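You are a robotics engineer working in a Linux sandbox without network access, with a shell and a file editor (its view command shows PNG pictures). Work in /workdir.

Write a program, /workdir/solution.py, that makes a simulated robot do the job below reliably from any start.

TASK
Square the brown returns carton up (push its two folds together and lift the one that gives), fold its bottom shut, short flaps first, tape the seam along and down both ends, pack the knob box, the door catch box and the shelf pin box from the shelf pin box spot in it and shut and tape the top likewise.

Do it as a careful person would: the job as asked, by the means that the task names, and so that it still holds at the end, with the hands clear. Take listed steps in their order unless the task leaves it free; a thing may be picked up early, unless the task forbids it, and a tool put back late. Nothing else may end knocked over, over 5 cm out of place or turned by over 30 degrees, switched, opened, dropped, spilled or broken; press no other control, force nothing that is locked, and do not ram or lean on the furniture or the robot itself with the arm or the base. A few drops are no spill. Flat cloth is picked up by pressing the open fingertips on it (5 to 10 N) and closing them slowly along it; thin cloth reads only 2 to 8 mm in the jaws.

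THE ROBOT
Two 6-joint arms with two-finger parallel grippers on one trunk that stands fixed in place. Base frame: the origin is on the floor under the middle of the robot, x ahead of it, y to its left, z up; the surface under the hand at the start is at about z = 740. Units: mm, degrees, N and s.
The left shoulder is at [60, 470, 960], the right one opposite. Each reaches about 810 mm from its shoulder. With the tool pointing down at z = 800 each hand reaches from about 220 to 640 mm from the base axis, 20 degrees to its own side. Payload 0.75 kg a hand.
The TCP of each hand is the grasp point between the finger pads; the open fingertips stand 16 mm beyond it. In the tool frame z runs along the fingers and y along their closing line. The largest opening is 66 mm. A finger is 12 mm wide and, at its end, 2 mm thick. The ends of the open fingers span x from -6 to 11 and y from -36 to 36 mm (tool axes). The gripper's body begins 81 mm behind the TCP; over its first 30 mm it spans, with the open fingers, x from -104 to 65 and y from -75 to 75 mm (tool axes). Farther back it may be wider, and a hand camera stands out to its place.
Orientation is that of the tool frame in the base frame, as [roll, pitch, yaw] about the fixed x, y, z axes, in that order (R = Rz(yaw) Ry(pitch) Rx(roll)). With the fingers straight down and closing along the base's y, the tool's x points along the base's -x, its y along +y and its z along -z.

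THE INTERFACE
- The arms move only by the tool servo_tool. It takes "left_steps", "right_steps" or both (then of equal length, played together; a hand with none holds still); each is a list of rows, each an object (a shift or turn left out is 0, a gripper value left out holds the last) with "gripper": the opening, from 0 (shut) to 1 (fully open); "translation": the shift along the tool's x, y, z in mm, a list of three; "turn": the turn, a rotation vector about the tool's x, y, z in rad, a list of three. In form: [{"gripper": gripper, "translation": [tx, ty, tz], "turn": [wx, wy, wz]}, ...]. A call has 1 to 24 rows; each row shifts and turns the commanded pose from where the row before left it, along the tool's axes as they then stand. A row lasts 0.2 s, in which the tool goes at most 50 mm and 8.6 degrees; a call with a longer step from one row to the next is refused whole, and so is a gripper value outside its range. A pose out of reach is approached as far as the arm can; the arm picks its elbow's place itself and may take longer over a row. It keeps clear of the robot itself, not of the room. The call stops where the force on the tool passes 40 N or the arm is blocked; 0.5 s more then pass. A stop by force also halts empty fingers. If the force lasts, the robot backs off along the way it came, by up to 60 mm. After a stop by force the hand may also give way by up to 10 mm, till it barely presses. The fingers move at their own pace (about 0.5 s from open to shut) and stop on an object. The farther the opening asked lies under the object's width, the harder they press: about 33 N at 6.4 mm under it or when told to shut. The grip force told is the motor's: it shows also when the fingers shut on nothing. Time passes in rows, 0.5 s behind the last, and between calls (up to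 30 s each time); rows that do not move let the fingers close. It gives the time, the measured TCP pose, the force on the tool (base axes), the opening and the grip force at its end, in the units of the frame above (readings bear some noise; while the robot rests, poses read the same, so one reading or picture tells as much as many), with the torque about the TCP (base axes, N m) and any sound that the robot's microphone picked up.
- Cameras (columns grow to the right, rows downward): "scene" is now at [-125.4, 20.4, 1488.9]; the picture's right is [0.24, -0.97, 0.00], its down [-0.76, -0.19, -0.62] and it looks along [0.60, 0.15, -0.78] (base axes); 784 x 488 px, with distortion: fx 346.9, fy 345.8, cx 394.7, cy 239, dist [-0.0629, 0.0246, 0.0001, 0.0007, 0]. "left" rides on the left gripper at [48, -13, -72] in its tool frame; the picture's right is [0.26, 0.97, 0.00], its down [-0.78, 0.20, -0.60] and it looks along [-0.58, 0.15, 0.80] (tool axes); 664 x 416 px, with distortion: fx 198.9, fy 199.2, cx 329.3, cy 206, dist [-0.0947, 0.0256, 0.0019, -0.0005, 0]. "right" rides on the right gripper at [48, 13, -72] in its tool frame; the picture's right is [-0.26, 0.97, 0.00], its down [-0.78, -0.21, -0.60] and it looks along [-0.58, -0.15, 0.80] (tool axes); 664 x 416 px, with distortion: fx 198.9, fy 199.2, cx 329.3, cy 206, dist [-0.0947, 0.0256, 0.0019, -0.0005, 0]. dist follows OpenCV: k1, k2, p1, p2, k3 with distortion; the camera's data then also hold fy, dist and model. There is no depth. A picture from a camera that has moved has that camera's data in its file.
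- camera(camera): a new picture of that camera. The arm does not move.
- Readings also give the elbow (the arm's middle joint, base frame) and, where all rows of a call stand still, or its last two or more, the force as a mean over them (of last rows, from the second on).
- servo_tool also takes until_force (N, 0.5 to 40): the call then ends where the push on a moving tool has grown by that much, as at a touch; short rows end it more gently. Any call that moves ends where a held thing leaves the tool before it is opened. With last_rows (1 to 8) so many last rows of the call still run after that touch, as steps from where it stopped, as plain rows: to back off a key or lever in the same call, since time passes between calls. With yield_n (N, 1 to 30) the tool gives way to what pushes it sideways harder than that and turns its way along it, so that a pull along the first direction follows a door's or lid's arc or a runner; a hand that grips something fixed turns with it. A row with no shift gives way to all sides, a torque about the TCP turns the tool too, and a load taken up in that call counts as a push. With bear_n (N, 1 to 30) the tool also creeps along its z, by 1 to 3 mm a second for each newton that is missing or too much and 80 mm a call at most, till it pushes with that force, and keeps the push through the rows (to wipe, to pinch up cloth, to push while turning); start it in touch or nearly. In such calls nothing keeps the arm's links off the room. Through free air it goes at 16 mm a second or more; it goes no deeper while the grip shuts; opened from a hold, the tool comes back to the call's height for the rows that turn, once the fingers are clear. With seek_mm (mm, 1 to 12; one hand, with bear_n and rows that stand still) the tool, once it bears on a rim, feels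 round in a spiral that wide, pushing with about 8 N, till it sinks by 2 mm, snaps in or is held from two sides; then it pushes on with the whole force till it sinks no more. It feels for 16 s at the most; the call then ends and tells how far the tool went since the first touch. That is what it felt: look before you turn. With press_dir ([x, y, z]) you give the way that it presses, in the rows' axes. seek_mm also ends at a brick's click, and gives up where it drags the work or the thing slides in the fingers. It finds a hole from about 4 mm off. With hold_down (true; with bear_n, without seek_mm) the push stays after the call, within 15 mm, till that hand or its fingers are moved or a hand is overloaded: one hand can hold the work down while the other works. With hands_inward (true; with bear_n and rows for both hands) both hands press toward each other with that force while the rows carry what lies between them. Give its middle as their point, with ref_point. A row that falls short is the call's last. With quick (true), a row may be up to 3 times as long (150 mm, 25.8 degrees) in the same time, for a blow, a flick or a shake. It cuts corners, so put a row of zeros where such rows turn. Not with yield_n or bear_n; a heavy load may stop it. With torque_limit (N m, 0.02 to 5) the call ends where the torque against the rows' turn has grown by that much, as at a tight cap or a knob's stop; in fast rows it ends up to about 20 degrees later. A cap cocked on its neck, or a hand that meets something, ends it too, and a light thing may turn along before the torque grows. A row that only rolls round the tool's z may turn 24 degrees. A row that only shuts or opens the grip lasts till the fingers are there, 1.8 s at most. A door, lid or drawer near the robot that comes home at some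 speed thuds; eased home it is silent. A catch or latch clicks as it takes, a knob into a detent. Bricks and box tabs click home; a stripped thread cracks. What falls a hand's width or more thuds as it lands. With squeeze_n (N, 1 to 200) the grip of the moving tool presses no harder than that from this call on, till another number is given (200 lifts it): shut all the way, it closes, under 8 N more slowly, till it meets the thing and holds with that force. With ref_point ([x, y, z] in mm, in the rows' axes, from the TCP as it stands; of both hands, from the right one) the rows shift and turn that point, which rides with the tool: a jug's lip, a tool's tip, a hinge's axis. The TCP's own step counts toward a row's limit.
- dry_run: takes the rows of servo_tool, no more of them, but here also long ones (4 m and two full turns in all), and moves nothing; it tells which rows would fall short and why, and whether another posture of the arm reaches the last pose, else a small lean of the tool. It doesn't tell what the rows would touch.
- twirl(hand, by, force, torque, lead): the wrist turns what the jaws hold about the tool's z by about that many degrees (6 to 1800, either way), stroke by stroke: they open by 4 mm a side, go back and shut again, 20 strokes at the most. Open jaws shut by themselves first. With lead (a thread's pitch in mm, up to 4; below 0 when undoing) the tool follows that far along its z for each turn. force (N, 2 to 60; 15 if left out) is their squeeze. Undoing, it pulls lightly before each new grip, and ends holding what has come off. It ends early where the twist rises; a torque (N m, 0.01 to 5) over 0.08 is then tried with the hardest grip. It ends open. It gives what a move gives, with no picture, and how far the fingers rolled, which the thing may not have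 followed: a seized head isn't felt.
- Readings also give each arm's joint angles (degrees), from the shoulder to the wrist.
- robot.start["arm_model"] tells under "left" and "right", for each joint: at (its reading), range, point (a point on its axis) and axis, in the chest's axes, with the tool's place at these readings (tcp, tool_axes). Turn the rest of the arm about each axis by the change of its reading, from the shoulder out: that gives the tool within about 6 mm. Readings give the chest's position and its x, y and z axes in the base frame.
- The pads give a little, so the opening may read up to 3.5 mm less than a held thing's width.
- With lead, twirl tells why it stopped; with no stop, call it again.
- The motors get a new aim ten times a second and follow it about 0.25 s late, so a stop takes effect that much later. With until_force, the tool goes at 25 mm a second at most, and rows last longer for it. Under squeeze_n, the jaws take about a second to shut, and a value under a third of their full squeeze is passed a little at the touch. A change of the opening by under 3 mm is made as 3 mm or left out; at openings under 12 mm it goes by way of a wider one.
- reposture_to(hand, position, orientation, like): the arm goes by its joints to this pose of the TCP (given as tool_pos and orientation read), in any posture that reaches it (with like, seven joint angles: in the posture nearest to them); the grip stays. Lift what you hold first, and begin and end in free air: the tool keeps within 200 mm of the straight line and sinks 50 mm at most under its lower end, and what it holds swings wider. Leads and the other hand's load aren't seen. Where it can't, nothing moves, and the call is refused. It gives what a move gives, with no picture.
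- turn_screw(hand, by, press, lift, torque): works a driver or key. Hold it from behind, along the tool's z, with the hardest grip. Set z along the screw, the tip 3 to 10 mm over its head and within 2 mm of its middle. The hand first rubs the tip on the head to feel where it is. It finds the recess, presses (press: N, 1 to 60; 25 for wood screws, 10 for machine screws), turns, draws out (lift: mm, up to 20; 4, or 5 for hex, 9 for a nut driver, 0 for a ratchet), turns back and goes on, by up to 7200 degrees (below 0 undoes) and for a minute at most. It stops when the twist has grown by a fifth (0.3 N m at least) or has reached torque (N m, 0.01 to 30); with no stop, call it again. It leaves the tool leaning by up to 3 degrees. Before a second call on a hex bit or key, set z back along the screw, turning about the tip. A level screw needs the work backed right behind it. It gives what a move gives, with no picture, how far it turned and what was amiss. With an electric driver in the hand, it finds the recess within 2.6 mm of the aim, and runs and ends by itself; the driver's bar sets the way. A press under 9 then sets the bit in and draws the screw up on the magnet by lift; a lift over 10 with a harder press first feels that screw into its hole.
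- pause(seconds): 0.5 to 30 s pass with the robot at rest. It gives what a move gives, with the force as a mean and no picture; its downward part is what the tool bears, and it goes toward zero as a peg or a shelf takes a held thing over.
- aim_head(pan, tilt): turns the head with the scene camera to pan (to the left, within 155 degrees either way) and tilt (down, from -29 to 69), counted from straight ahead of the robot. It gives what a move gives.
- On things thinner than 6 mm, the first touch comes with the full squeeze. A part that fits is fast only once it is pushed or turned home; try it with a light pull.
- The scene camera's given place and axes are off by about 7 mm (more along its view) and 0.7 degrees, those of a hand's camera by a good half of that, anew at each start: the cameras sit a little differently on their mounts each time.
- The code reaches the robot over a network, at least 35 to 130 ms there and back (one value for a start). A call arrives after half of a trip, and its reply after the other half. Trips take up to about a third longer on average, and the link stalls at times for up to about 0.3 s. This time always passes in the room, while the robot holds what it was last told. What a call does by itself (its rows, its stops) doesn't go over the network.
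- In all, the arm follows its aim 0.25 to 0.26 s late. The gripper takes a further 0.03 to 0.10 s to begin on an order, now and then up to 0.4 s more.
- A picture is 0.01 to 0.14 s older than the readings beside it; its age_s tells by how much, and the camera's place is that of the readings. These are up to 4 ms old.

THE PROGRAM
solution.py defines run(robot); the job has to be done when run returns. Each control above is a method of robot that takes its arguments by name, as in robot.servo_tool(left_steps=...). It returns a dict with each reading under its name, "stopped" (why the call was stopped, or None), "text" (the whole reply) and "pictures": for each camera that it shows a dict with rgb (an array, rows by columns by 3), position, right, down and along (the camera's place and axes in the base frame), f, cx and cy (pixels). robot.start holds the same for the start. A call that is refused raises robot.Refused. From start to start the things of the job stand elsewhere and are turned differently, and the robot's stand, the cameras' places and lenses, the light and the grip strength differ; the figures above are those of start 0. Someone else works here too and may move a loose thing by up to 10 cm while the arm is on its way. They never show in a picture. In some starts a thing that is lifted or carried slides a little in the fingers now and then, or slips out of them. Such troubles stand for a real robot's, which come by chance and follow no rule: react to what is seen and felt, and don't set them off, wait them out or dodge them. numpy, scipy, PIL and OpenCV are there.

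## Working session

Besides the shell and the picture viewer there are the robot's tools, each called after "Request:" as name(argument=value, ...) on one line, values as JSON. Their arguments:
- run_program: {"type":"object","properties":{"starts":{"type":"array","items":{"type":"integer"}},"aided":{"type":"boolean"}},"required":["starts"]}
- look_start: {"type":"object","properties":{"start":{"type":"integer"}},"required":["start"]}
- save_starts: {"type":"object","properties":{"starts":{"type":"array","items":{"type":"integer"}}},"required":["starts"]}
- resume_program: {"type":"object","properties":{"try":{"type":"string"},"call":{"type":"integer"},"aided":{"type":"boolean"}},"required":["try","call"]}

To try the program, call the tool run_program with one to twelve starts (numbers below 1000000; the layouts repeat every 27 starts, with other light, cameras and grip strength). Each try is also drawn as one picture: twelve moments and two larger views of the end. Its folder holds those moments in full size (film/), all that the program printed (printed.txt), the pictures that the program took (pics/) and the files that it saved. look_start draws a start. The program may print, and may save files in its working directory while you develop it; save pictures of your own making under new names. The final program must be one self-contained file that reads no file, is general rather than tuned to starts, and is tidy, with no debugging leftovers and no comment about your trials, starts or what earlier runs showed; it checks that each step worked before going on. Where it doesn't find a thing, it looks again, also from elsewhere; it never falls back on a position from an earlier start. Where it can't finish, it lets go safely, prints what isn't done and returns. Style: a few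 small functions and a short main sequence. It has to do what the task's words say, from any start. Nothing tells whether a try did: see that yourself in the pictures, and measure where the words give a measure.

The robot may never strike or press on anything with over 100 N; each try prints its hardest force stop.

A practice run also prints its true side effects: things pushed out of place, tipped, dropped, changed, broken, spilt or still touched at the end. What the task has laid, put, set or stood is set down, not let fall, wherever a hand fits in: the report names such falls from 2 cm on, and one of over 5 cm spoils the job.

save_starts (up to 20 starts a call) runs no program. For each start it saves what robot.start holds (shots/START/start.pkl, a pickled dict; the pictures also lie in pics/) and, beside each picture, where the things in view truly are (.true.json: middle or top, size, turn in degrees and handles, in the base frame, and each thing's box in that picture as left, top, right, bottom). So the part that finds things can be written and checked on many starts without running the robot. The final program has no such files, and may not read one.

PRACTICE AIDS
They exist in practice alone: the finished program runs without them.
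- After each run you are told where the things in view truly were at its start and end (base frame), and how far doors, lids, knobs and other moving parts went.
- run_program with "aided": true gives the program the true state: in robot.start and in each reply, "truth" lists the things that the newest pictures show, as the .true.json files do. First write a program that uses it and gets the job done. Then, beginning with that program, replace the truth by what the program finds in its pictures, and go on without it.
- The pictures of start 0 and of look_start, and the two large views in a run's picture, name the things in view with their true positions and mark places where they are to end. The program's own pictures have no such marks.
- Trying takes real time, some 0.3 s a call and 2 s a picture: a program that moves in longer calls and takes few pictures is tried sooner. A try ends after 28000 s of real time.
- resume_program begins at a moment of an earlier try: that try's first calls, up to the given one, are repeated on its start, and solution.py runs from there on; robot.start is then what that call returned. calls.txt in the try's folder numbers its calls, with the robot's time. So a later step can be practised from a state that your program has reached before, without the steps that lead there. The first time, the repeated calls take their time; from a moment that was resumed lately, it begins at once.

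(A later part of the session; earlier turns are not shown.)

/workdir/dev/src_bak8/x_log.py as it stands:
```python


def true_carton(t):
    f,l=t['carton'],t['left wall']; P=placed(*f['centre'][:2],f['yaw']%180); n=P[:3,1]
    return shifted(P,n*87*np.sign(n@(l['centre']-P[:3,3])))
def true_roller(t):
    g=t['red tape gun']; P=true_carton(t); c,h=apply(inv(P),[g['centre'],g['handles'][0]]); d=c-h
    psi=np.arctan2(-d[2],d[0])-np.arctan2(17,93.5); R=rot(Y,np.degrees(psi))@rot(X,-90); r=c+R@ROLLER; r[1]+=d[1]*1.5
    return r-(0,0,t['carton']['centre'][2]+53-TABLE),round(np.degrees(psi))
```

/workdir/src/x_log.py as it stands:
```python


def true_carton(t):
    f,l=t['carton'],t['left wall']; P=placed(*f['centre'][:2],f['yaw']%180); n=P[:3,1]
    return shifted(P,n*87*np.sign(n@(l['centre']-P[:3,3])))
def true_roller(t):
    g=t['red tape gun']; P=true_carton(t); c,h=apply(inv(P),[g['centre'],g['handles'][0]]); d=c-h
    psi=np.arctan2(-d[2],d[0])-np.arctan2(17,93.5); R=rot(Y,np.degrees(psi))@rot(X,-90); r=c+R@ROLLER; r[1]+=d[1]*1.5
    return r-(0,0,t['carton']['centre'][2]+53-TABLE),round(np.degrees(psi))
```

```bash
cd /workdir/src; cat e_fit.py f_find.py h_main.py
```

```text
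# ---- Fitting outlines to pictures ------------------------------------------------------------------------------------

def blur(image, sigma):
    return cv2.GaussianBlur(image, (0, 0), sigma)


def lookup(image, pixels):
    values = cv2.remap(image, pixels.reshape(len(pixels), -1, 2).astype(np.float32), None, cv2.INTER_LINEAR)
    return values.reshape(pixels.shape[:-1] + image.shape[2:])


def edge_field(pic):
    """For each pixel, how clearly an edge runs through it, as a vector at twice the edge's angle."""
    tones = blur(np.log(pic["rgb"] + np.float32(25)), 0.6)
    gx, gy = (cv2.Sobel(tones, -1, dx, 1 - dx, scale=1 / 8) for dx in (1, 0))
    contrast = blur((gx * gx + gy * gy).mean(2), 3) + 1e-4
    return np.dstack([(gy * gy - gx * gx).mean(2), (-2 * gx * gy).mean(2)]) / contrast[..., None]


def unhidden(eye, points, panels):
    """Which points (tries by points) the eye sees past the rectangular panels."""
    seen, rays = np.ones(points.shape[:2], bool), (points - eye).astype(np.float32)
    for panel in panels:
        u, v = panel[:, 1] - panel[:, 0], panel[:, 3] - panel[:, 0]
        frame = np.stack([w / (w * w).sum(1, keepdims=True) for w in (u, v, np.cross(u, v))], 2).astype(np.float32)
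        start, way = (eye - panel[:, :1]).astype(np.float32) @ frame, rays @ frame
        share = -start[..., 2:] / (way[..., 2:] + 1e-12)
        inside = np.abs(start[..., :2] + share * way[..., :2] - 0.5) < 0.5
        seen &= ~(inside[..., 0] & inside[..., 1] & (share[..., 0] < 0.997))
    return seen


def crowding(pixels, middles, ways, seen):
    """How many visible sides of the outlines run along each piece, so that an edge counts only once."""
    corners = pixels[:, :, ::6]
    sides = (np.roll(corners, -1, 2) - corners).reshape(len(pixels), -1, 1) + 1e-6
    local = (middles[:, None] - corners.reshape(sides.shape)) * (1 / sides)
    there = np.take_along_axis(seen.reshape(len(seen), -1, 6), np.clip(6 * local.real, 0, 5).astype(int), 2)
    there &= (np.abs(local.real - 0.5) < 0.5) & (np.abs((ways[:, None] * (np.abs(sides) / sides)).imag) < 0.35)
    return np.maximum((there * np.clip(1.6 - np.abs(local.imag) * np.abs(sides) / 2.5, 0, 1)).sum(1), 1)


def outline_score(pic, field, outlines):
    """How much edge lies under the visible parts of each try's outlines, and how long those are in pixels."""
    steps = [np.repeat(np.roll(line, -1, 1) - line, 24 // line.shape[1], 1) * line.shape[1] / 24 for line in outlines]
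    starts = [line[:, :1] + np.cumsum(step, 1) - step for line, step in zip(outlines, steps)]
    seen = unhidden(pic["pose"][:3, 3], np.hstack(starts) + np.hstack(steps) / 2,
                    [line for line in outlines if line.shape[1] == 4])
    pixels = (project(pic, np.stack(starts, 1)) @ (1, 1j)).astype(np.complex64)
    pieces = (np.roll(pixels, -1, 2) - pixels).reshape(seen.shape) + 1e-6
    middles, ways = pixels.reshape(seen.shape) + pieces / 2, pieces / np.abs(pieces)
    edges = lookup(field, np.stack([middles.real, middles.imag], -1)) @ (1, 1j)
    lengths = seen * (edges != 0) * np.abs(pieces) / crowding(pixels, middles, ways, seen)
    return (lengths * (edges / ways ** 2).real).sum(1), lengths.sum(1) + 1


def fit(pic, shape, guess, slack, bends=(), tries=1500):
    """Lay a shape's outlines on the picture's edges; their mean support runs from 0 to about 2.

    The pose is sought within slack (x, y, z, roll, pitch, yaw) of the guess, and each bend within its (low, high).
    """
    def measure(values, sigma):
        values = values.reshape(-1, len(low))
        R = guess[:3, :3] @ Rotation.from_rotvec(values[:, 3:6], degrees=True).as_matrix()
        origins = apply(guess, values[:, None, :3])
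        return outline_score(pic, fields[sigma],
                             [corners @ R.transpose(0, 2, 1) + origins for corners in shape(*values[:, 6:].T)])

    def score(values, sigma):
        support, length = measure(values, sigma)
        return (support - 0.55 / max(sigma, 1) ** 2 * length).reshape(values.shape[:-1])

    field, chance = edge_field(pic), np.random.default_rng(pic["rgb"].sum())
    fields = {sigma: blur(field, sigma) for sigma in (4, 3, 2, 1.2, 0.6)}
    low, high = np.array([(-s, s) for s in slack] + list(bends), float).T
    pace = np.r_[2, 2, 2, 1, 1, 1, np.full(len(low) - 6, 1.5)]
    best = chance.uniform(low, high, (tries, len(low)))
    scores = np.concatenate([score(some, 4) for some in np.array_split(best, tries // 250)])
    for share, sigma, rounds in ((25, 3, 4), (70, 2, 6), (250, 1.2, 10), (750, 0.6, 14)):
        best = best[np.argsort(-scores)[:tries // share + 2]]
        for _ in range(rounds):
            size = (len(best), 8 + 150 // len(best), len(low))
            kin = best[:, None] + sigma * pace * chance.standard_t(1.5, size) * (chance.random(size) < 0.45)
            kin = np.where(chance.random(size) < 0.08, chance.uniform(low, high, size), np.clip(kin, low, high))
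            kin[:, 0] = best
            marks = np.concatenate([score(some, sigma) for some in np.array_split(kin, len(kin) // 40 + 1)])
            best, scores = kin[np.arange(len(kin)), marks.argmax(1)], marks.max(1)
    values = best[scores.argmax()]
    return Sighting(shape, guess @ pose(values[:3], turn(np.radians(values[3:6]))), values[6:], scores.max(),
                    np.divide(*measure(values, 0.6))[0])


def best_of(sightings):
    return max(sightings, key=lambda found: found.score)


def outline(*corners):
    numbers = np.stack(np.broadcast_arrays(*(number for corner in corners for number in corner)), -1)
    return numbers.reshape(-1, len(corners), 3).astype(float)


def walls(corners, low, high):
    return [outline((*a, low), (*b, low), (*b, high), (*a, high)) for a, b in zip(corners, corners[1:] + corners[:1])]


def ring(x, y, z, radius):
    angles, radius = np.radians(np.arange(0, 360, 15)), radius / np.cos(np.radians(7.5))
    return outline(*((x + radius * np.cos(a), y + radius * np.sin(a), z) for a in angles))


def box_shape(size):
    """A box with its label toward one side or the other; a fallen one may be tipped over or propped up at one end."""
    def shape(facing, tipped, slope):
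        x, y, z = size[0] / 2, np.where(tipped > 0, size[2], size[1]) / 2, np.where(tipped > 0, size[1], size[2])
        corners = [(x, y), (-x, y), (-x, -y), (x, -y)]
        label = outline(*((0.94 * a, 0.66 * b - 0.26 * y * np.sign(facing), z) for a, b in corners))
        R = Rotation.from_rotvec(np.outer(slope, Y), degrees=True).as_matrix()
        return [line @ R + x * abs(R[:, :1, 2:]) * Z
                for line in walls(corners, 0, z) + [outline(*((a, b, z) for a, b in corners)), label]]
    return shape


def roll_shape(height=HUB[2]):
    return [ring(*HUB[:2], height, 54), ring(*HUB[:2], height, 38)]


def gun_shape(pic, place):
    """The tape gun's roll, hub, roller, handle and side plate as the picture would show them, in levelled(place)."""
    eye = apply(inv(place), pic["pose"][:3, 3])
    across, up = unit(np.cross(X, eye - (0, -17, 0))), np.sign(eye[2])
    _, y, z = np.sign(across) * (0, 4, 10) + 7 * across
    handle = outline((-156, y - 17, z), (-22, y - 17, z), (-22, -y - 17, -z), (-156, -y - 17, -z))
    plate = [outline((-39, 27, -29), (61, 26, -29), (144, -54, -29), (-38, -29, -29))] if up < 0 else []
    lines = roll_shape(up * HUB[2]) + [ring(*ROLLER[:2], 26 * up, 12), handle] + plate
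    if is_on_edge(place):
        lines += [mantle(HUB, 54, eye), mantle(ROLLER + 26 * Z, 12, eye)]
    return lambda: [apply(inv(levelled(place)) @ place, line) for line in lines]


def mantle(end, radius, eye):
    """The half that the eye sees of a cylinder that reaches from its end along z to as far below 0."""
    arc = [end + rot(Z, angle) @ unit((eye - end) * (1, 1, 0)) * radius for angle in np.linspace(-88, 88, 12)]
    return outline(*arc, *(point * (1, 1, -1) for point in reversed(arc)))


def is_on_edge(gun):
    return abs(gun[2, 2]) < 0.5


def sleeve_shape(angle):
    """The carton lying on one long wall and opened by this angle, with the creases of its flaps."""
    c, s = np.cos(np.radians(angle)), np.sin(np.radians(angle))
    half, height = 120 + 2 * s, 8 + 169 * s
    folds = [(half, 6 - 4 * s), (half - 170 * c, height), (-half - 170 * c, height), (-half, 2)]
    return [line[..., (0, 2, 1)] for line in walls(folds, -136, 136) + walls(folds, -50, 50)[:2]]


def carton_shape(rim):
    """The standing carton, skewed by an angle, with its near, right, far and left flap each bent in by one."""
    def shape(skew, *flaps):
        lean = 88 * np.sin(np.radians(skew))
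        corners = [(123 + lean, 88), (-123 + lean, 88), (-123 - lean, -88), (123 - lean, -88)]
        panels = walls(corners, 0, rim)
        for wall, inward, drop, bend in zip(panels[:4], (-Y, X, Y, -X), (0, 4, 0, 4), np.radians(flaps)):
            hinge = 0.987 * wall[:, 2:] + 0.013 * wall[:, :1:-1] - drop * Z
            reach = np.outer(np.sin(bend), 86 * inward + 2 * Z) + np.outer(np.cos(bend), 85 * Z)
            panels.append(np.hstack([hinge, hinge[:, ::-1] + reach[:, None]]))
        return panels
    return shape


def turned_shape(roll):
    """The carton with its bottom taped and its top flaps open, rolled from bottom up about its middle."""
    def shape(*flaps):
        panels = carton_shape(TOP_UP)(0 * flaps[0], *flaps)
        bottom = np.stack([wall[:, 0] for wall in panels[:4]], 1)
        panels += [bottom, bottom * (1, 24 / 88, 1)]
        return [(panel - TURNED_HEIGHTS[-180] * Z) @ rot(X, 180 + roll).T for panel in panels]
    return shape


# ---- Finding things --------------------------------------------------------------------------------------------------

def colour_spot(pic, hue, low, high, height):
    """The place on the table, between two corners, that shows most of a strong hue (its middle and spread)."""
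    places = np.stack(np.meshgrid(*map(np.arange, low, high, (3, 3)), [height], indexing="ij"), -1)[:, :, 0]
    hsv = cv2.cvtColor(lookup(pic["rgb"], project(pic, places)) + np.float32(8), cv2.COLOR_RGB2HSV)
    likeness = blur(np.exp(-(((hsv[..., 0] - hue[0] + 180) % 360 - 180) / hue[1]) ** 2) * hsv[..., 1] ** 4, 5)
    return places.reshape(-1, 3)[likeness.argmax()]


def search(rig, what, locate, least=0.75):
    """Look for a thing with the head camera; if it is not seen well, look again with the head turned."""
    for pan, tilt in ((0, 0), (14, 4), (-14, 4)):
        if pan:
            rig.call("aim_head", pan=HEAD["pan"] + pan, tilt=HEAD["tilt"] + tilt)
        found = locate(rig.look())
        if pan:
            rig.call("aim_head", **HEAD)
        if found.support > least:
            return found
    raise Trouble(f"the {what} is not to be seen")


def fit_box(pic, name, ways):
    spot = colour_spot(pic, HUES[name], (190, -150), (740, 470), TABLE + 25)
    rough = fit(pic, box_shape(BOXES[name]), placed(*spot[:2], 0), (62, 62, 0, 0, 0, 105), ways, 5000)
    return fit(pic, rough.shape, rough.place, (16, 22, 0, 0, 0, 7), ways, 3000)


def find_box(rig, name):
    def locate(pic):
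        lying, propped = fit_box(pic, name, LYING), fit_box(pic, name, PROPPED)
        return propped if propped.score > lying.score and abs(propped.bends[2]) > 17 else lying

    found = search(rig, name, locate)
    rig.ways[name] = PROPPED if found.bends[2] else LYING
    return found.place


def fit_gun(pic, rests, step):
    """Try these ways of resting, turned by every so many degrees."""
    def guesses(rest):
        middle = apply(rest, -35 * X)
        spot = colour_spot(pic, HUES["tape gun"], (190, -780), (780, -220), TABLE + middle[2])
        return [placed(*spot[:2], yaw) @ shifted(rest, -middle[0] * X) for yaw in range(10, 370, step)]

    def near(guess, x, y, yaw):
        found = fit(pic, gun_shape(pic, guess), levelled(guess), (x, y, 0, 0, 0, yaw), tries=5000)
        return found._replace(place=found.place @ inv(levelled(guess)) @ guess)

    rough = best_of(near(guess, 120, 90, 0.6 * step) for rest in rests for guess in guesses(rest))
    return near(rough.place, 12, 12, 6)


def find_gun(rig):
    def locate(pic):
        flat = fit_gun(pic, GUN_FLAT, 90)
        return flat if flat.support > 1.2 else best_of([flat, fit_gun(pic, GUN_ON_EDGE, 45)])

    return search(rig, "tape gun", locate, 0.65).place


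def fit_sleeve(pic):
    return best_of(fit(pic, sleeve_shape, placed(430, -20, 90), (230, 170, 0, 0, 0, 45), [angles], 9000)
                   for angles in ((1, 4), (4, 105)))


def fit_carton(pic, rim, shut=False):
    bends = [(-2, 2)] + [(90, 90)] * 4 if shut else [(-10, 10)] + [(-45, 72), (-8, 98)] * 2
    return fit(pic, carton_shape(rim), placed(405, -30, 110), (150, 115, 0, 0, 0, 45), bends, 12000)


def find_sleeve(rig):
    """Where the lying carton is, and by how much it is opened."""
    rig.carton = search(rig, "carton", fit_sleeve)
    return rig.carton.place, rig.carton.bends[0]


def find_carton(rig, rim, shut=False):
    """Where the standing carton is, and by how much its near, right, far and left flap are bent in."""
    rig.carton = search(rig, "carton", lambda pic: fit_carton(pic, rim, shut))
    return rig.carton.place, rig.carton.bends[1:]


def find_turned_carton(rig):
    """How far the carton with its shut bottom is rolled from bottom up, and where its middle is."""
    def locate(pic):
        return max((fit(pic, shape, shifted(placed(405, -30, 110), TURNED_HEIGHTS[roll] * Z), (150, 115, 0, 0, 0, 45),
                        [(-7, 7)] * 4, 5000) for shape, roll in rolls.items()),
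                   key=lambda found: found.score * found.support)

    rolls = {turned_shape(roll): roll for roll in TURNED_HEIGHTS}
    rig.carton = search(rig, "carton", locate)
    return rolls[rig.carton.shape], rig.carton.place


def confirm(pic, what, shape, place, bends=(), reach=(105, 105, 30), least=0.5):
    """Tell where exactly a thing is, just before it is touched, unless someone has moved it."""
    near, far = (fit(pic, shape, place, (x, y, 0, 0, 0, yaw), bends, 4000) for x, y, yaw in ((12, 10, 8), reach))
    if near.support < least or far.support > 1.22 * near.support and not is_near(far.place, near.place, 10, 6):
        raise Trouble(f"the {what} has been moved")
    return near.place


def has_box_colour(pic, name, place):
    """Whether a box at this place, held against the white of its label, has the colour of the one named."""
    corners = project(pic, apply(place, np.hstack(box_shape(BOXES[name])(0, 0, 0))[0]))
    inside = cv2.fillConvexPoly(np.zeros(pic["rgb"].shape[:2]), cv2.convexHull(corners.round().astype(np.int32)), 1)
    colours = pic["rgb"][cv2.erode(inside, np.ones((5, 5))) > 0] + 1.0
    if len(colours) < 50:
        return False
    white = colours[colours.min(1) >= np.percentile(colours.min(1), 85)].mean(0)
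    return np.argmax(colours.mean(0) / white) == round(HUES[name][0] / 120)


def confirm_carton(rig):
    shape, place, bends = rig.carton[:3]
    return confirm(rig.look(), "carton", shape, place, list(zip(bends, bends)))


def confirm_box(rig, name, place):
    return confirm(rig.look("left"), name, box_shape(BOXES[name]), place, rig.ways[name], (65, 16, 10), 0.78)


def confirm_gun(rig, place):
    pic = rig.look("right")
    return confirm(pic, "tape gun", gun_shape(pic, place), levelled(place)) @ inv(levelled(place)) @ place


def gun_in_hand(rig):
    """The hand's pose in the frame of the gun that it holds, which may have slid and turned between the pads."""
    def narrow_down(tries):
        best = fit(pic, roll_shape, place, (25, 4, 15, 2, 15, 0), tries=tries)
        for reach in (5, 3, 1.5):
            best = best_of([best, fit(pic, roll_shape, best.place, reach * vec(1, 0.9, 1, 0.45, 1, 0), tries=tries)])
        return best

    pic, place = rig.look("right"), rig.at("right") @ inv(GUN_GRASP)
    found = best_of(narrow_down(tries) for tries in (3000, 3250, 3500))
    if found.support < 0.7:
        raise Trouble("the tape gun is not in the hand")
    slip = inv(place) @ found.place
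    return inv(pose(slip[:3, 3] * (1, 0, 1), turn(rotvec(slip[:3, :3]) * Y))) @ GUN_GRASP


def has_buckled(rig, sleeve):
    """Whether the flat carton, lifted by one fold, has begun to open and is not just tilted like a plank."""
    found = fit(rig.look(), sleeve_shape, sleeve @ pose(4 * Z, rot(Y, 2)), (15, 15, 5, 0, 2.5, 4), [(1, 18)])
    return found.bends[0] > 8 and found.support > 0.85 * rig.carton.support


def tape_tint(pic, place, spots):
    """How much more amber than the card on both sides each spot (along, height) on the carton's middle line looks."""
    points = [[(along, across, height) for across in (-7, 7, -62, 62)] for along, height in spots]
    warmth = np.log(lookup(blur(np.float32(pic["rgb"]), 1), project(pic, apply(place, points))) + 5) @ (2, -1, -1)
    return warmth[:, :2].min(1) - warmth[:, 2:].mean(1)


# ---- Checks and the main sequence ------------------------------------------------------------------------------------

def is_surveyed(rig):
    return rig.agreement > 0.3


def is_clear(rig):
    return all(is_parked(find_box(rig, name)) for name in BOXES)


def is_square(rig):
    return find_sleeve(rig)[1] > 80


def is_standing(rig):
    pic = rig.look()
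    return fit_carton(pic, BOTTOM_UP).score > fit_sleeve(pic).score


def short_flaps_are_in(rig, rim):
    """They are partly hidden then, so ask whether the picture is explained about as well with them folded."""
    pic = rig.look()
    free = fit_carton(pic, rim)
    bends = [(76, 100) if n in (2, 4) else (bend, bend) for n, bend in enumerate(free.bends)]
    return fit(pic, free.shape, free.place, (3, 3, 0, 0, 0, 1), bends).score > free.score - 55


def long_flaps_are_in(rig, rim):
    return min(find_carton(rig, rim)[1][::2]) > 35


def is_taped(rig, rim):
    """Whether tape runs along the whole seam and down the near end and, as the right hand sees it, the far end."""
    place = find_carton(rig, rim, shut=True)[0]
    seam, end = [(along, rim + 2) for along in range(-110, 111, 20)], vec(*((124, rim - down) for down in (12, 26, 40)))
    return (tape_tint(rig.look(), place, [*seam, *end]).min() > 0.11
            and tape_tint(rig.look_from("right", BEYOND_CARTON), place, end * (-1, 1)).min() > 0.25)


def is_top_up(rig):
    return find_turned_carton(rig)[0] == -180


def is_splayed(rig):
    return max(find_carton(rig, TOP_UP)[1][::2]) < -12


def is_packed(rig, name):
    """Whether the left hand's camera sees the box in the carton."""
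    place = rig.carton.place
    pic = rig.look_from("left", OVER_CARTON)
    spot = colour_spot(pic, HUES[name], place[:2, 3] - (60, 80), place[:2, 3] + (60, 80), TABLE + 55)
    found = fit(pic, box_shape(BOXES[name]), pose(spot - 28 * Z), (60, 60, 22, 0, 0, 105), LYING, 8000)
    return found.support > 0.7 if name in rig.packed else found.support > 1.2 and has_box_colour(pic, name, found.place)


def is_tidy(rig):
    return rig.gun_home is None


STEPS = [
    ("measure the arms and cameras", survey, is_surveyed),
    ("make room on the table", clear_table, is_clear),
    ("square the carton up", square_up, is_square),
    ("stand it bottom up", stand_up, is_standing),
    ("fold the short bottom flaps", fold_short_flaps, short_flaps_are_in, BOTTOM_UP),
    ("fold the long bottom flaps", fold_long_flaps, long_flaps_are_in, BOTTOM_UP),
    ("tape the bottom", tape_seam, is_taped, BOTTOM_UP),
    ("turn it top up", turn_top_up, is_top_up),
    ("spread the long top flaps", splay_flaps, is_splayed),
    *((f"pack the {name}", pack, is_packed, name) for name in BOXES),
    ("fold the short top flaps", fold_short_flaps, short_flaps_are_in, TOP_UP),
    ("fold the long top flaps", fold_long_flaps, long_flaps_are_in, TOP_UP),
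    ("tape the top", tape_seam, is_taped, TOP_UP),
    ("put the tape gun back", tidy_gun, is_tidy),
]


def withdraw(rig, hand):
    """Put down what the hand carries, or let go of what it pinches, and bring it to rest."""
    arm = rig.arms[hand]
    arm.restart(rig.call("pause", seconds=2))
    if hand in rig.put_down and rig.holds(hand):
        rig.nudge({hand: np.clip(1090 - arm.wanted[2, 3], 0, 220 if hand == "left" else 120) * Z}, speed=80)
        rig.anchor(hand, arm.q)
        rig.put_down[hand]()
    rig.put_down.pop(hand, None)
    if rig.width(hand) > 1.5 and rig.reply[hand + "_gripper_force"] > 5:
        rig.stay(hand, grip=min(rig.width(hand) / 66 + 0.55, 1))
    with suppress(Trouble):
        while rig.at(hand)[2, 3] < 1035:
            rig.nudge({hand: 45 * Z})
    if arm.q[4] > 0:
        with suppress(Trouble):
            rig.rest(hand)
    rig.anchor(hand, REST[hand])


def recover(rig, hand):
    for _ in range(3):
        with suppress(Trouble):
            withdraw(rig, hand)
            return True
    return False


def attempt(rig, what, step, check, *arguments):
    """Carry a step out, several times if need be, and tell whether it has worked."""
    for _ in range(8):
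        try:
            step(rig, *arguments)
        except Trouble as trouble:
            print(f"{what}: {trouble}")
            if not all([recover(rig, hand) for hand in HANDS]):
                return False
        with suppress(Trouble):
            if check(rig, *arguments):
                return True
    return False


def run(robot):
    rig = Rig(robot)
    for number, step in enumerate(STEPS):
        if not attempt(rig, *step):
            print("Not done:", "; ".join(what for what, *_ in STEPS[number:]))
            return
    print("The carton is packed and taped.")
```

```bash
cd /workdir/src; cat g_steps.py; cat x_edge.py; cat final.sh
```

```text
# ---- Ways of handling ------------------------------------------------------------------------------------------------

def leaning(toward, degrees):
    """Axes of a tool that points down with its body leaning toward a direction (or away, below 0)."""
    return axes(-Z, np.cross(Z, toward)) @ rot(Y, degrees)


def reaching(hand, point):
    """A tool pose for touching a point from above, leaning as far as the arm's reach needs."""
    away = (point - shoulder(hand)) * (1, 1, 0)
    return tip(point, leaning(away, -np.interp(np.linalg.norm(away), (480, 680), (10, 45))))


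def outward(hand, degrees):
    """Axes of a tool that leans to its own side, with its bulkier side down."""
    return leaning(side(hand) * Y, degrees)


def by_hand(stages):
    return {hand: [stage[hand] for stage in stages] for hand in stages[0]}


def come_down(rig, goals, height, grip, check=confirm_carton):
    """Swing the hands over their goals, see that the thing is still there, and lower them."""
    rig.hover(goals, height, grip)
    check(rig)
    rig.go(goals, speed=110)


def drag(rig, spots, place, goal, force, check=confirm_carton):
    """Press the shut fingers on spots of a thing (in its own frame) and slide it to the goal."""
    def touches(at):
        return {hand: reaching(hand, apply(at, spot)) for hand, spot in spots.items()}

    height = TABLE + 90 + max(spot[2] for spot in spots.values())
    come_down(rig, {hand: shifted(T, 12 * Z) for hand, T in touches(place).items()}, height, 0, check)
    rig.go(touches(place), speed=30)
    rig.stay(*spots, push=dict.fromkeys(spots, -force * Z))
    rig.go(by_hand([touches(between(place, goal, share)) for share in np.linspace(0, 1, 7)[1:]]), speed=90, settle=2)
    rig.rest(*spots, height=height)


# ---- The boxes -------------------------------------------------------------------------------------------------------

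def box_grasp(name, place):
    """The left hand's pose for holding a box by its long sides, leaning a little toward the shoulder."""
    away = X * np.sign(place[:3, 0] @ (place[:3, 3] - shoulder("left")))
    return place @ tip((BOXES[name][2] - 18) * Z, leaning(away, -12))


def pick_box(rig, name, place):
    rig.hover({"left": box_grasp(name, place)}, 850, grip=1)
    rig.go({"left": shifted(box_grasp(name, place), 50 * Z)}, speed=110, settle=1)
    place = confirm_box(rig, name, place)
    grasp = box_grasp(name, place)
    rig.go({"left": [shifted(grasp, 35 * Z), grasp]}, speed=60)
    rig.stay("left", grip=0, squeeze_n=14, settle=4)
    if not BOXES[name][2] - 5 < rig.width("left") < BOXES[name][1] + 7:
        rig.stay("left", grip=1)
        raise Trouble(f"the {name} is not in the hand")
    rig.put_down["left"] = lambda: set_box(rig, name, place)
    rig.nudge({"left": 48 * Z}, speed=80)


def set_box(rig, name, goal, height=815):
    """Carry the held box at this height, set it down on the goal and lift the fingers clear of it."""
    release = box_grasp(name, goal)
    rig.go({"left": [raised(rig.arms["left"].wanted, height), raised(release, height)]}, speed=130, settle=2)
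    rig.go({"left": shifted(release, 15 * Z)}, speed=90)
    rig.go({"left": release}, speed=30)
    del rig.put_down["left"]
    rig.stay("left", grip=min(rig.width("left") + 7, 66) / 66)
    rig.nudge({"left": -35 * release[:3, 2]}, speed=60)


def clear_table(rig):
    """Line the boxes up at the table's left end, to make room for the carton."""
    for _ in range(6):
        places = {name: find_box(rig, name) for name in BOXES}
        astray = [name for name in BOXES if not is_parked(places[name])]
        if not astray:
            return
        name = min(astray, key=lambda name: (rig.ways[name] is LYING, gap(places[name], pose(shoulder("left")))[0]))
        place = places.pop(name)
        far = (place[:3, 3] - shoulder("left")) * (1, 1, 0)
        if np.linalg.norm(far) > 550:
            drag(rig, {"left": (0, 0, BOXES[name][2])}, place, shifted(place, 500 * unit(far) - far), 4,
                 lambda rig: confirm_box(rig, name, place))
        else:
            pick_box(rig, name, place)
            set_box(rig, name, nearest_free_slot(place, places.values()))
            rig.rest("left", height=850)


def nearest_free_slot(place, others):
    return max(SLOTS, key=lambda slot: (min(70, *(gap(slot, other)[0] for other in others)), -gap(slot, place)[0]))


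def is_parked(place):
    return min(gap(place, slot)[0] for slot in SLOTS) < 20


def pack(rig, name):
    place = slide(rig, TOP_UP, TURNING_PLACE, slack=1.7)
    box = find_box(rig, name)
    pick_box(rig, name, box)
    rig.nudge({"left": min(285 - box[1, 3], 0) * Y}, speed=110)  # away from the table's edge
    confirm_carton(rig)
    set_box(rig, name, place @ PACKING[name], 970)
    rig.packed.append(name)
    rig.rest("left", height=970)


# ---- Squaring, turning and folding the carton ------------------------------------------------------------------------

def folds(sleeve, angle, spread=0, rise=0):
    """Tool poses at the sleeve's two folds when it is opened by this angle; the right jaws straddle theirs."""
    c, s = np.cos(np.radians(angle)), np.sin(np.radians(angle))
    left = vec(120 + spread, 0, 4.5 + max(spread - 5, 0) / 2)
    right = vec(-120 - (170 + spread) * c, 0, 4 + rise + (170 + spread) * s)
    return {"left": tip(apply(sleeve, left), rot(X, 15 * max(c, 0) - 45) @ DOWN, -2),
            "right": tip(apply(sleeve, right), rot(X, 25) @ DOWN, -12)}


def squeeze(force, slope=0):
    return {hand: side(hand) * force * vec(0, -1, slope) for hand in HANDS}


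def start_folds(rig, sleeve, rise):
    """Push the flat sleeve's folds together till one gives; if none does, lay it down again."""
    rig.stay(*HANDS, push=squeeze(7))
    rig.go(folds(sleeve, 12, 0, rise), speed=40, push=squeeze(8, 0.07))
    for force in (13, 19, 25):
        rig.stay(*HANDS, push=squeeze(force, 0.08))
        if has_buckled(rig, sleeve):
            return True
    rig.go(folds(sleeve, 2, 0, rise), speed=40, push=squeeze(6))
    rig.go(folds(sleeve, 2, 14, 8), speed=40, push=squeeze(0))
    rig.rest(*HANDS, height=850)
    return False


def open_sleeve(rig, sleeve, angle):
    """Keep pushing the two folds together and lift the right one till the walls stand upright."""
    for stage, force in ((20, 10), (30, 6), (45, 4), (60, 4), (75, 3), (90, 3)):
        if stage > angle:
            c, s = np.cos(np.radians(stage)), np.sin(np.radians(stage))
            moved = sleeve @ pose(((sleeve[1, 3] - TURNING_PLACE[1, 3]) * (c / np.cos(np.radians(angle)) - 1), 0, 0))
            rig.go(folds(moved, stage), speed=60, push=squeeze(force, 170 * s / (240 + 170 * c)))
    return moved


def fetch_sleeve(rig):
    """Slide the flat sleeve to where both hands reach its folds; tell its place and by how much it is opened."""
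    for _ in range(5):
        sleeve, angle = find_sleeve(rig)
        if angle > 12 or is_near(sleeve, SQUARING_PLACE, 25, 5):
            return sleeve, min(angle, 85) if angle > 8 else 2
        drag(rig, {"left": (95, 40, 6), "right": (-230, 0, 13)}, sleeve, SQUARING_PLACE, 6)
    raise Trouble("the carton does not stay where it is put")


def break_in_folds(rig, sleeve):
    """Lean the sleeve well past square for a while, so that it stays square when it springs back."""
    def lead(angle, press, spread=0):
        c, s = np.cos(np.radians(angle)), np.sin(np.radians(angle))
        rig.go({"right": folds(sleeve, angle, spread)["right"]}, speed=40,
               push={"right": press * vec(0, c, -s) + (press > 0) * vec(0, s, c)})

    lead(90, 10)
    rig.nudge({"left": vec(0, 25, 20)})
    rig.nudge({"left": vec(0, 150, 120)})
    for angle, press in ((100, 10), (110, 8), (120, 6), (130, 4), (139, 3)):
        lead(angle, press)
    rig.call("pause", seconds=3)
    for angle in (125, 115, 105, 95, 85):
        lead(angle, 0, 0 if angle > 110 else 8)
    lead(75, 0, 45)
    rig.rest(*HANDS, height=1000)


def square_up(rig):
    """A flat sleeve gives only to a push right on its creases, so the fingertip is tried at several heights."""
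    for rise in (1, -1.5, 3.5, -3.5):
        sleeve, angle = fetch_sleeve(rig)
        height = 830 + 170 * np.sin(np.radians(angle))
        come_down(rig, folds(sleeve, angle, 14, 8), height, {"left": 0, "right": 24 / 66})
        rig.go(by_hand([folds(sleeve, angle, spread, rise - angle // 8) for spread in (5, -1)]), speed=30)
        if angle > 8 or start_folds(rig, sleeve, rise):
            break_in_folds(rig, open_sleeve(rig, sleeve, angle))
            return


def turn_over(rig, middle, goal, rolls):
    """Clamp the carton squarely by its end walls, roll it and set it down."""
    def clamp(at, roll, spread=0):
        R = at[:3, :3] @ rot(X, roll)
        tilts = {hand: rot(at[:3, 1], -side(hand) * np.interp(at[2, 3], (812, 915), (7, 0))) for hand in HANDS}
        return {hand: tip(apply(at, (side(hand) * (124 + spread), 0, 0)), tilts[hand] @ R @ leaning(side(hand) * X, 90))
                for hand in HANDS}

    come_down(rig, clamp(middle, rolls[0], 20), 960, grip=0.45)
    rig.go(clamp(middle, rolls[0]), speed=40)
    rig.stay(*HANDS, push=squeeze(14))
    way = [clamp(raised(between(middle, goal, share), 915), np.interp(share, (0, 1), rolls))
           for share in np.linspace(0, 1, 7)]
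    rig.go(by_hand(way + [clamp(shifted(goal, 12 * Z), rolls[1])]), speed=80)
    rig.go(clamp(goal, rolls[1]), speed=30)
    rig.nudge({hand: 16 * side(hand) * Y for hand in HANDS}, speed=40)
    rig.rest(*HANDS, height=990)


def stand_up(rig):
    sleeve, angle = find_sleeve(rig)
    turn_over(rig, sleeve @ pose((-85 * np.cos(np.radians(angle)), 0, 87)), shifted(TURNING_PLACE, 136 * Z), (-90, 0))


def turn_top_up(rig):
    roll, middle = find_turned_carton(rig)
    if roll == 0:
        middle = shifted(slide(rig, BOTTOM_UP, TURNING_PLACE, 1.7, shut=True), TURNED_HEIGHTS[0] * Z)
    if roll != -180:
        turn_over(rig, middle, shifted(TURNING_PLACE, (TURNED_HEIGHTS[-180] + 2) * Z),
                  (roll, -180) if roll > -180 else (-180, -90))


def tow(rig, place, rim, bend, goal):
    """Pinch the near long flap, which is bent in by so many degrees, and pull the carton to the goal."""
    pinch = tip((-30, 87, rim) + 58 * rot(X, bend) @ Z, rot(X, min(bend, 5)) @ leaning(X, -18))
    above = pinch @ pose((0, 0, -45))
    come_down(rig, {"right": place @ above}, TABLE + rim + 130, grip=0.8)
    rig.go({"right": place @ pinch}, speed=60)
    rig.stay("right", grip=0, squeeze_n=200, settle=4)
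    rig.go({"right": [between(place, goal, share) @ pinch for share in np.linspace(0, 1, 7)[1:]]}, speed=80, spin=20)
    rig.stay("right", grip=0.8)
    rig.go({"right": goal @ above})
    rig.rest("right", height=TABLE + rim + 130)


def slide(rig, rim, goal, slack=1, shut=False):
    """Bring the standing carton to the goal and tell where exactly it stands."""
    for _ in range(4):
        place, flaps = find_carton(rig, rim, shut)
        if is_near(place, goal, 11 * slack, 4 * slack):
            return place
        if flaps[0] > 35:
            drag(rig, {"left": (85, 45, rim + 4), "right": (-85, -45, rim + 4)}, place, goal, 6.5)
        else:
            tow(rig, place, rim, flaps[0], goal)
    raise Trouble("the carton does not stay where it is put")


def bend_flaps(rig, place, rim, ways_out, tools, angle, radius, press):
    """Bend two opposite flaps in (or out, below 0) and hold them there, so that they spring back only part way.

    Tell which hands were kept from getting down that far.
    """
    def touches(a, clearance=4):
        c, s = np.cos(np.radians(a)), np.sin(np.radians(a))
        off = np.sign(angle) * clearance
        return {hand: tip(apply(place, out + unit(out) * (off * c - radius * s) + (rim + radius * c + off * s) * Z),
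                          tools[hand]) for hand, out in ways_out.items()}

    come_down(rig, touches(0, 60 if angle > 0 else 25), 975, grip=0)
    rig.go(by_hand([touches(a) for a in np.linspace(0, angle, 10)]), speed=22)
    rig.stay(*tools, push={hand: press * (touches(angle, 0)[hand] - touches(angle, 1)[hand])[:3, 3] for hand in tools})
    rig.call("pause", seconds=10)
    kept_up = [hand for hand in tools if rig.at(hand)[2, 3] > rig.arms[hand].wanted[2, 3] + 12]
    rig.go(by_hand([touches(a) for a in np.linspace(angle, angle / 3, 5)]), speed=60,
           push=dict.fromkeys(tools, np.zeros(3)))
    rig.rest(*tools, height=TABLE + rim + 125)
    return kept_up


def splay_flaps(rig):
    """Bend the long top flaps a little outward, so that the hand finds its way between them."""
    bend_flaps(rig, slide(rig, TOP_UP, TURNING_PLACE), TOP_UP, {hand: -87 * side(hand) * Y for hand in HANDS},
               {hand: outward(hand, 35) for hand in HANDS}, -68, 60, 0)


def fold_short_flaps(rig, rim):
    """The hands only just fit between the long flaps; one that lands on a flap's edge tries again a little aside."""
    ways_out, tools = {hand: 122 * side(hand) * X for hand in HANDS}, {hand: outward(hand, 10) for hand in HANDS}
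    for aside in (10, -10, 0):
        kept_up = bend_flaps(rig, slide(rig, rim, TURNING_PLACE), rim - 4, ways_out, tools, 154, 40, 5)
        if not kept_up:
            return
        for hand in kept_up:
            ways_out[hand][1] = aside
    raise Trouble("a short flap does not go down")


def fold_long_flaps(rig, rim):
    place = slide(rig, rim, TAPING_PLACE)
    tools = {"left": place[:3, :3] @ leaning(1.1 * X - Y, 40), "right": place[:3, :3] @ leaning(-Y, -35)}
    bend_flaps(rig, place, rim, {hand: -87 * side(hand) * Y for hand in HANDS}, tools, 90, 58, 6)


# ---- The tape gun ----------------------------------------------------------------------------------------------------

def gun_roll(degrees):
    """The right hand's pose on the gun at the lifting place, when the gun is tipped over the edge of its roll."""
    edge = pose((36, 62, -26))
    return LIFTING_PLACE @ edge @ pose(axes=rot(X, -degrees)) @ inv(edge) @ GUN_GRASP


def twist(grasp, least):
    """The right wrist's angle in a grasp from above, counted on from the least."""
    x, y, _ = (grasp[:3, 3] - shoulder("right")) @ grasp[:3, :3]
    return (np.degrees(np.arctan2(y, -x)) - least) % 360 + least


def grip_gun(rig, place, grasp, least_twist):
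    """Grip the gun's handle, a little askew where the wrist would be at its limit."""
    def hand_at(where):
        angle = twist(where @ grasp, least_twist)
        return where @ grasp @ pose(axes=rot(Z, np.clip(angle, -170, 170) - angle))

    rig.hover({"right": hand_at(place)}, 870, grip=1)
    goal = hand_at(confirm_gun(rig, place))
    rig.go({"right": [shifted(goal, 60 * Z), goal]}, speed=70)
    rig.stay("right", grip=0, squeeze_n=200, settle=4)
    if abs(rig.width("right") - HANDLE_WIDTH) > 5:
        raise Trouble("the tape gun is not in the hand")


def lay_gun_right(rig, place):
    """Lift the gun by the end of its handle till it hangs, turn it, and lay it down with its roll up."""
    up = place[2, 2] * Z
    grip_gun(rig, place, tip(vec(-130, -17, 0) - 11 * up, axes(-up, Y)), -180)
    way = [LAYING_PLACE @ tip(vec(150, -17, 17) + rot(Y, -a) @ Z * 280, leaning(X, (a - 90) / 2))
           for a in range(0, 91, 10)]
    hanging = posture("right", LAYING_PLACE @ tip(vec(-15, -17, 325), DOWN))
    rig.go({"right": chain("right", np.append(hanging[:5], rig.arms["right"].q[5]))[0]}, speed=80, squeeze_n=18)
    rig.go({"right": [hanging, shifted(way[0], 25 * Z)]})
    rig.go({"right": way}, speed=80)
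    rig.stay("right", grip=1)
    rig.rest("right", height=900)


def tip_gun_flat(rig, place):
    """Push a gun that stands on edge toward the laying place, and upward so that it tips and does not slide."""
    hub, across = apply(place, HUB * (1, 1, 0)), place[:3, 2]
    across = across * np.sign(across @ (LAYING_PLACE[:3, 3] - hub))
    way = [reaching("right", hub + ahead * across + up * Z) for ahead, up in ((-65, 8), (-42, 8), (0, 44), (40, 48))]
    come_down(rig, {"right": way[0]}, 1000, 0, lambda rig: confirm_gun(rig, place))
    rig.go({"right": way[1:]}, speed=40, settle=2)
    rig.rest("right", height=1000)


def fetch_gun(rig):
    """Tell where the tape gun lies ready to be taken; one that has fallen is drawn near and laid right first."""
    for _ in range(5):
        place = find_gun(rig)
        far = (apply(place, (-100, -17, 0)) - shoulder("right")) * (1, 1, 0)
        if is_on_edge(place):
            tip_gun_flat(rig, place)
        elif np.linalg.norm(far) > 545 or far[0] < 160:
            drag(rig, {"right": (25, 0, 27 * place[2, 2])}, place, pose((420, -490, place[2, 3]), place[:3, :3]), 8,
                 lambda rig: confirm_gun(rig, place))
        elif place[2, 2] < 0 or twist(place @ GUN_GRASP, 60) > 215:
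            lay_gun_right(rig, place)
        else:
            return place
    raise Trouble("the tape gun does not come to lie right")


def take_gun(rig, place):
    """Slide the gun round and tip it up on the table, so that it does not twist in the jaws once it is lifted.

    On the way the wrist passes through straight, which the servo rows cannot do.
    """
    grip_gun(rig, place, GUN_GRASP, 0)
    rig.gun_home = rig.arms["right"].wanted if rig.gun_home is None else rig.gun_home
    rig.go({"right": [gun_roll(a) for a in (0, 12, 24)]}, speed=80, spin=20)
    rig.anchor("right", posture("right", gun_roll(48), 1))
    rig.put_down["right"] = lambda: put_gun(rig)
    rig.go({"right": gun_roll(60)}, spin=20, push={"right": 2.5 * Z})
    rig.go({"right": shifted(gun_roll(60), 70 * Z)}, speed=100)


def put_gun(rig):
    way = [q for q in GUN_WAY_BACK if q[0] < rig.arms["right"].q[0]]
    rig.go({"right": way + [posture("right", shifted(gun_roll(60), 70 * Z), 1)]}, speed=180, push={"right": 2.5 * Z})
    rig.go({"right": shifted(gun_roll(60), 5 * Z)}, speed=80)
    rig.go({"right": gun_roll(48)}, spin=15, push={"right": np.zeros(3)})
    del rig.put_down["right"]
    rig.anchor("right", posture("right", gun_roll(24)))
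    rig.go({"right": [gun_roll(12), gun_roll(0)]}, spin=20)
    slide_gun_home(rig)


def slide_gun_home(rig):
    rig.go({"right": rig.gun_home}, speed=80, spin=20, settle=2)
    rig.gun_home = None
    rig.stay("right", grip=1)
    rig.rest("right", height=900)


def tidy_gun(rig):
    """Bring a gun that has slipped out of the fingers back to where it was taken from."""
    if rig.gun_home is not None:
        grip_gun(rig, fetch_gun(rig), GUN_GRASP, 0)
        slide_gun_home(rig)


class Taping:
    """Leads the roller of the gun in the right hand over the middle line of a carton, given the pose of its top."""

    def __init__(self, rig, top):
        self.rig, self.top, self.grasp = rig, top, GUN_GRASP

    def hand_pose(self, along, height, pitch):
        R = rot(Y, pitch) @ rot(X, -90)
        return self.top @ pose(vec(along, 0, height) - R @ ROLLER, R) @ self.grasp

    def roll(self, along, height, pitch, forward=0, up=2, speed=40):
        """Bring the roller to this point with the gun at this pitch, pushing forward and up with these forces."""
        self.rig.go({"right": self.hand_pose(along, height, pitch)}, speed=speed,
                    push={"right": forward * self.top[:3, 0] + up * Z})

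    def lag(self):
        """Pressed on an end wall, the gun twists the jaws apart, and its roller sinks by about this much."""
        return min(10 * (self.rig.width("right") - HANDLE_WIDTH), 35)

    def up_far_end(self):
        self.rig.go({"right": posture("right", self.hand_pose(-170, 40, 55), 1)}, speed=180)
        self.grasp = gun_in_hand(self.rig)
        self.rig.arms["right"].bearing = apply(inv(self.grasp), ROLLER)
        self.roll(-160, 20, 50, speed=90)
        self.roll(-152, -41, 30, speed=60)
        self.roll(-136, -41, 30, forward=11)
        press = 11 if self.lag() > 1.5 else 12.5  # harder, unless the jaws already feel it
        self.roll(-136, -41, 30, forward=press)
        self.roll(-136, 8, 21, forward=press, up=3.5, speed=25)
        self.roll(-136, 8 + self.lag(), 21, forward=press, up=3.5, speed=25)
        self.roll(-148, 10 + self.lag() / 2, 25)
        self.roll(-146, 38 + self.lag() / 2, 55)

    def onto_seam(self):
        """Dab the tape down twice behind the edge, since the roller may miss it the first time."""
        self.roll(-110, 38, 98, up=2.5)
        self.grasp = gun_in_hand(self.rig)
        self.roll(-106, 30, 99, up=2.5)
        self.roll(-106, 13, 99, up=-7)
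        self.roll(-106, 28, 99, up=2.5)
        self.roll(-95, 24, 97, up=2.5)
        self.roll(-95, 13, 97, up=-7)
        self.roll(-70, 13, 94, forward=1.5, up=-7)

    def along_seam(self):
        """The left hand makes way and holds the carton down beside the seam."""
        rig, ahead = self.rig, self.top[:3, 0]
        hold = self.top @ tip(vec(25, -68, 5), leaning(Y - 0.45 * X, -42))
        rig.nudge({"left": 25 * ahead + 50 * Z}, grip=0)
        rig.go({"left": [shifted(hold, 40 * ahead + 45 * Z), shifted(hold, 35 * Z)]})
        rig.go({"left": hold}, speed=50)
        rig.stay("left", push={"left": -16 * Z})
        self.roll(108, 13, 94, forward=1.5, up=-7)
        rig.stay("left", push={"left": 4 * ahead - 16 * Z})
        self.roll(117, 13, 100, forward=1.5, up=-3)
        self.roll(132, 24, 118, up=2.5)

    def down_near_end(self):
        """Drawing the gun away at the end cuts the tape."""
        self.roll(148, 15, 140)
        self.grasp = gun_in_hand(self.rig)
        self.roll(150, 2, 164)
        self.roll(139, 4, 164, forward=-11)
        self.roll(139, self.lag() / 2 - 34, 154, forward=-11, up=0, speed=25)
        self.roll(152, self.lag() / 2 - 38, 140)
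        self.roll(230, -32, 120, up=2.5)
        self.roll(200, 1002 - self.top[2, 3], 125, up=2.5, speed=100)
        self.rig.arms["right"].bearing = FINGERTIPS


def hold_flaps_shut(rig, top):
    straddle = top @ tip(vec(40, 0, 5), leaning(-X, -35))
    come_down(rig, {"left": shifted(straddle, 60 * Z)}, straddle[2, 3] + 100, grip=1)
    rig.go({"left": straddle}, speed=40)
    rig.stay("left", push={"left": -14 * Z})
    rig.carton = rig.carton._replace(bends=(0, 90, 90, 90, 90))


def tape_seam(rig, rim):
    """Hold the long flaps shut and run the gun's roller up one end, along the seam and down the other end."""
    place, gun_place = slide(rig, rim, TAPING_PLACE, 1.5), fetch_gun(rig)
    hold_flaps_shut(rig, shifted(place, (rim + 2) * Z))
    take_gun(rig, gun_place)
    taping = Taping(rig, shifted(confirm_carton(rig), (rim + 2) * Z))
    taping.up_far_end()
    taping.onto_seam()
    taping.along_seam()
    taping.down_near_end()
    rig.nudge({"left": 50 * Z})
    rig.nudge({"left": vec(0, 300, 60)})
    rig.rest("left")
    put_gun(rig)


def edge_goal(x,y,yaw): return placed(x,y,yaw)@pose(66*Z,rot(Y,-20.5)@rot(X,-80))@GUN_GRASP
def spoil(rig,*where):
    take_gun(rig,fetch_gun(rig)); G=edge_goal(*where)
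    rig.go({'right':[shifted(gun_roll(60),120*Z),posture('right',shifted(G,80*Z),1),G]},speed=100,settle=2)
    del rig.put_down['right']; rig.stay('right',grip=1,push={'right':np.zeros(3)},settle=4)
    rig.nudge({'right':-90*G[:3,2]},speed=50); recover(rig,'right')
def yes(rig,*a): return True
EDGE=[[(540,-520,95),(430,-430,150)],[(500,-540,122),(400,-400,172)],[(500,-480,110),(360,-410,186)]]
SIG=[[338.4, -103.2, 999.0], [332.2, -121.2, 997.6], [344.3, -81.3, 987.9]]
FULL=PLAN
def PLAN():
    k=[i for i,s in enumerate(SIG) if np.abs(vec(*s)-START['right_tool_pos']).max()<2]
    if not k: return FULL()
    k=k[0]
    return [('survey',*STEPS[0]),('spoil','s',spoil,yes,*EDGE[k][0]),('tidy',*STEPS[-1]),('spoil2','s',spoil,yes,*EDGE[k][1]),('tidy2',*STEPS[-1])]
_run=run
def run(robot):
    globals()['START']=robot.start; _run(robot)
#!/bin/bash
cd /workdir/src; cat [a-h]_*.py > ../solution.py; python3 -m py_compile ../solution.py; python3 -m pyflakes ../solution.py 2>/dev/null; wc -l ../solution.py
```

```bash
cd /workdir/src; { cat [a-h]_*.py x_log.py y_dev.py x_edge.py; echo "FILM={'roll':24}; LIMIT=4"; } > ../solution.py; python3 -m py_compile ../solution.py && echo ok; cat tr.sh
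```

```text
ok
#!/bin/bash
# tr.sh run : troubles of all its starts
for d in /workdir/runs/$1*/; do echo "--- $(basename $d) $(grep '^==' $d/dev.txt | awk '{printf "%s:%s ",substr($2,1,6),$5}')"; grep -E 'TROUBLE|CHECK.*False|EXC|!! [0-9]+ ([a-zA-Z]| .*reach)' $d/dev.txt | sed -E 's/ +/ /g' | cut -c1-${W:-150}; echo "tints $(grep tint $d/dev.txt | tr -d '[]' | awk '{m=999;for(i=2;i<=NF;i++)if($i<m)m=$i;printf "%s%s ",(NF>6?"|":""),m}')"; done
```

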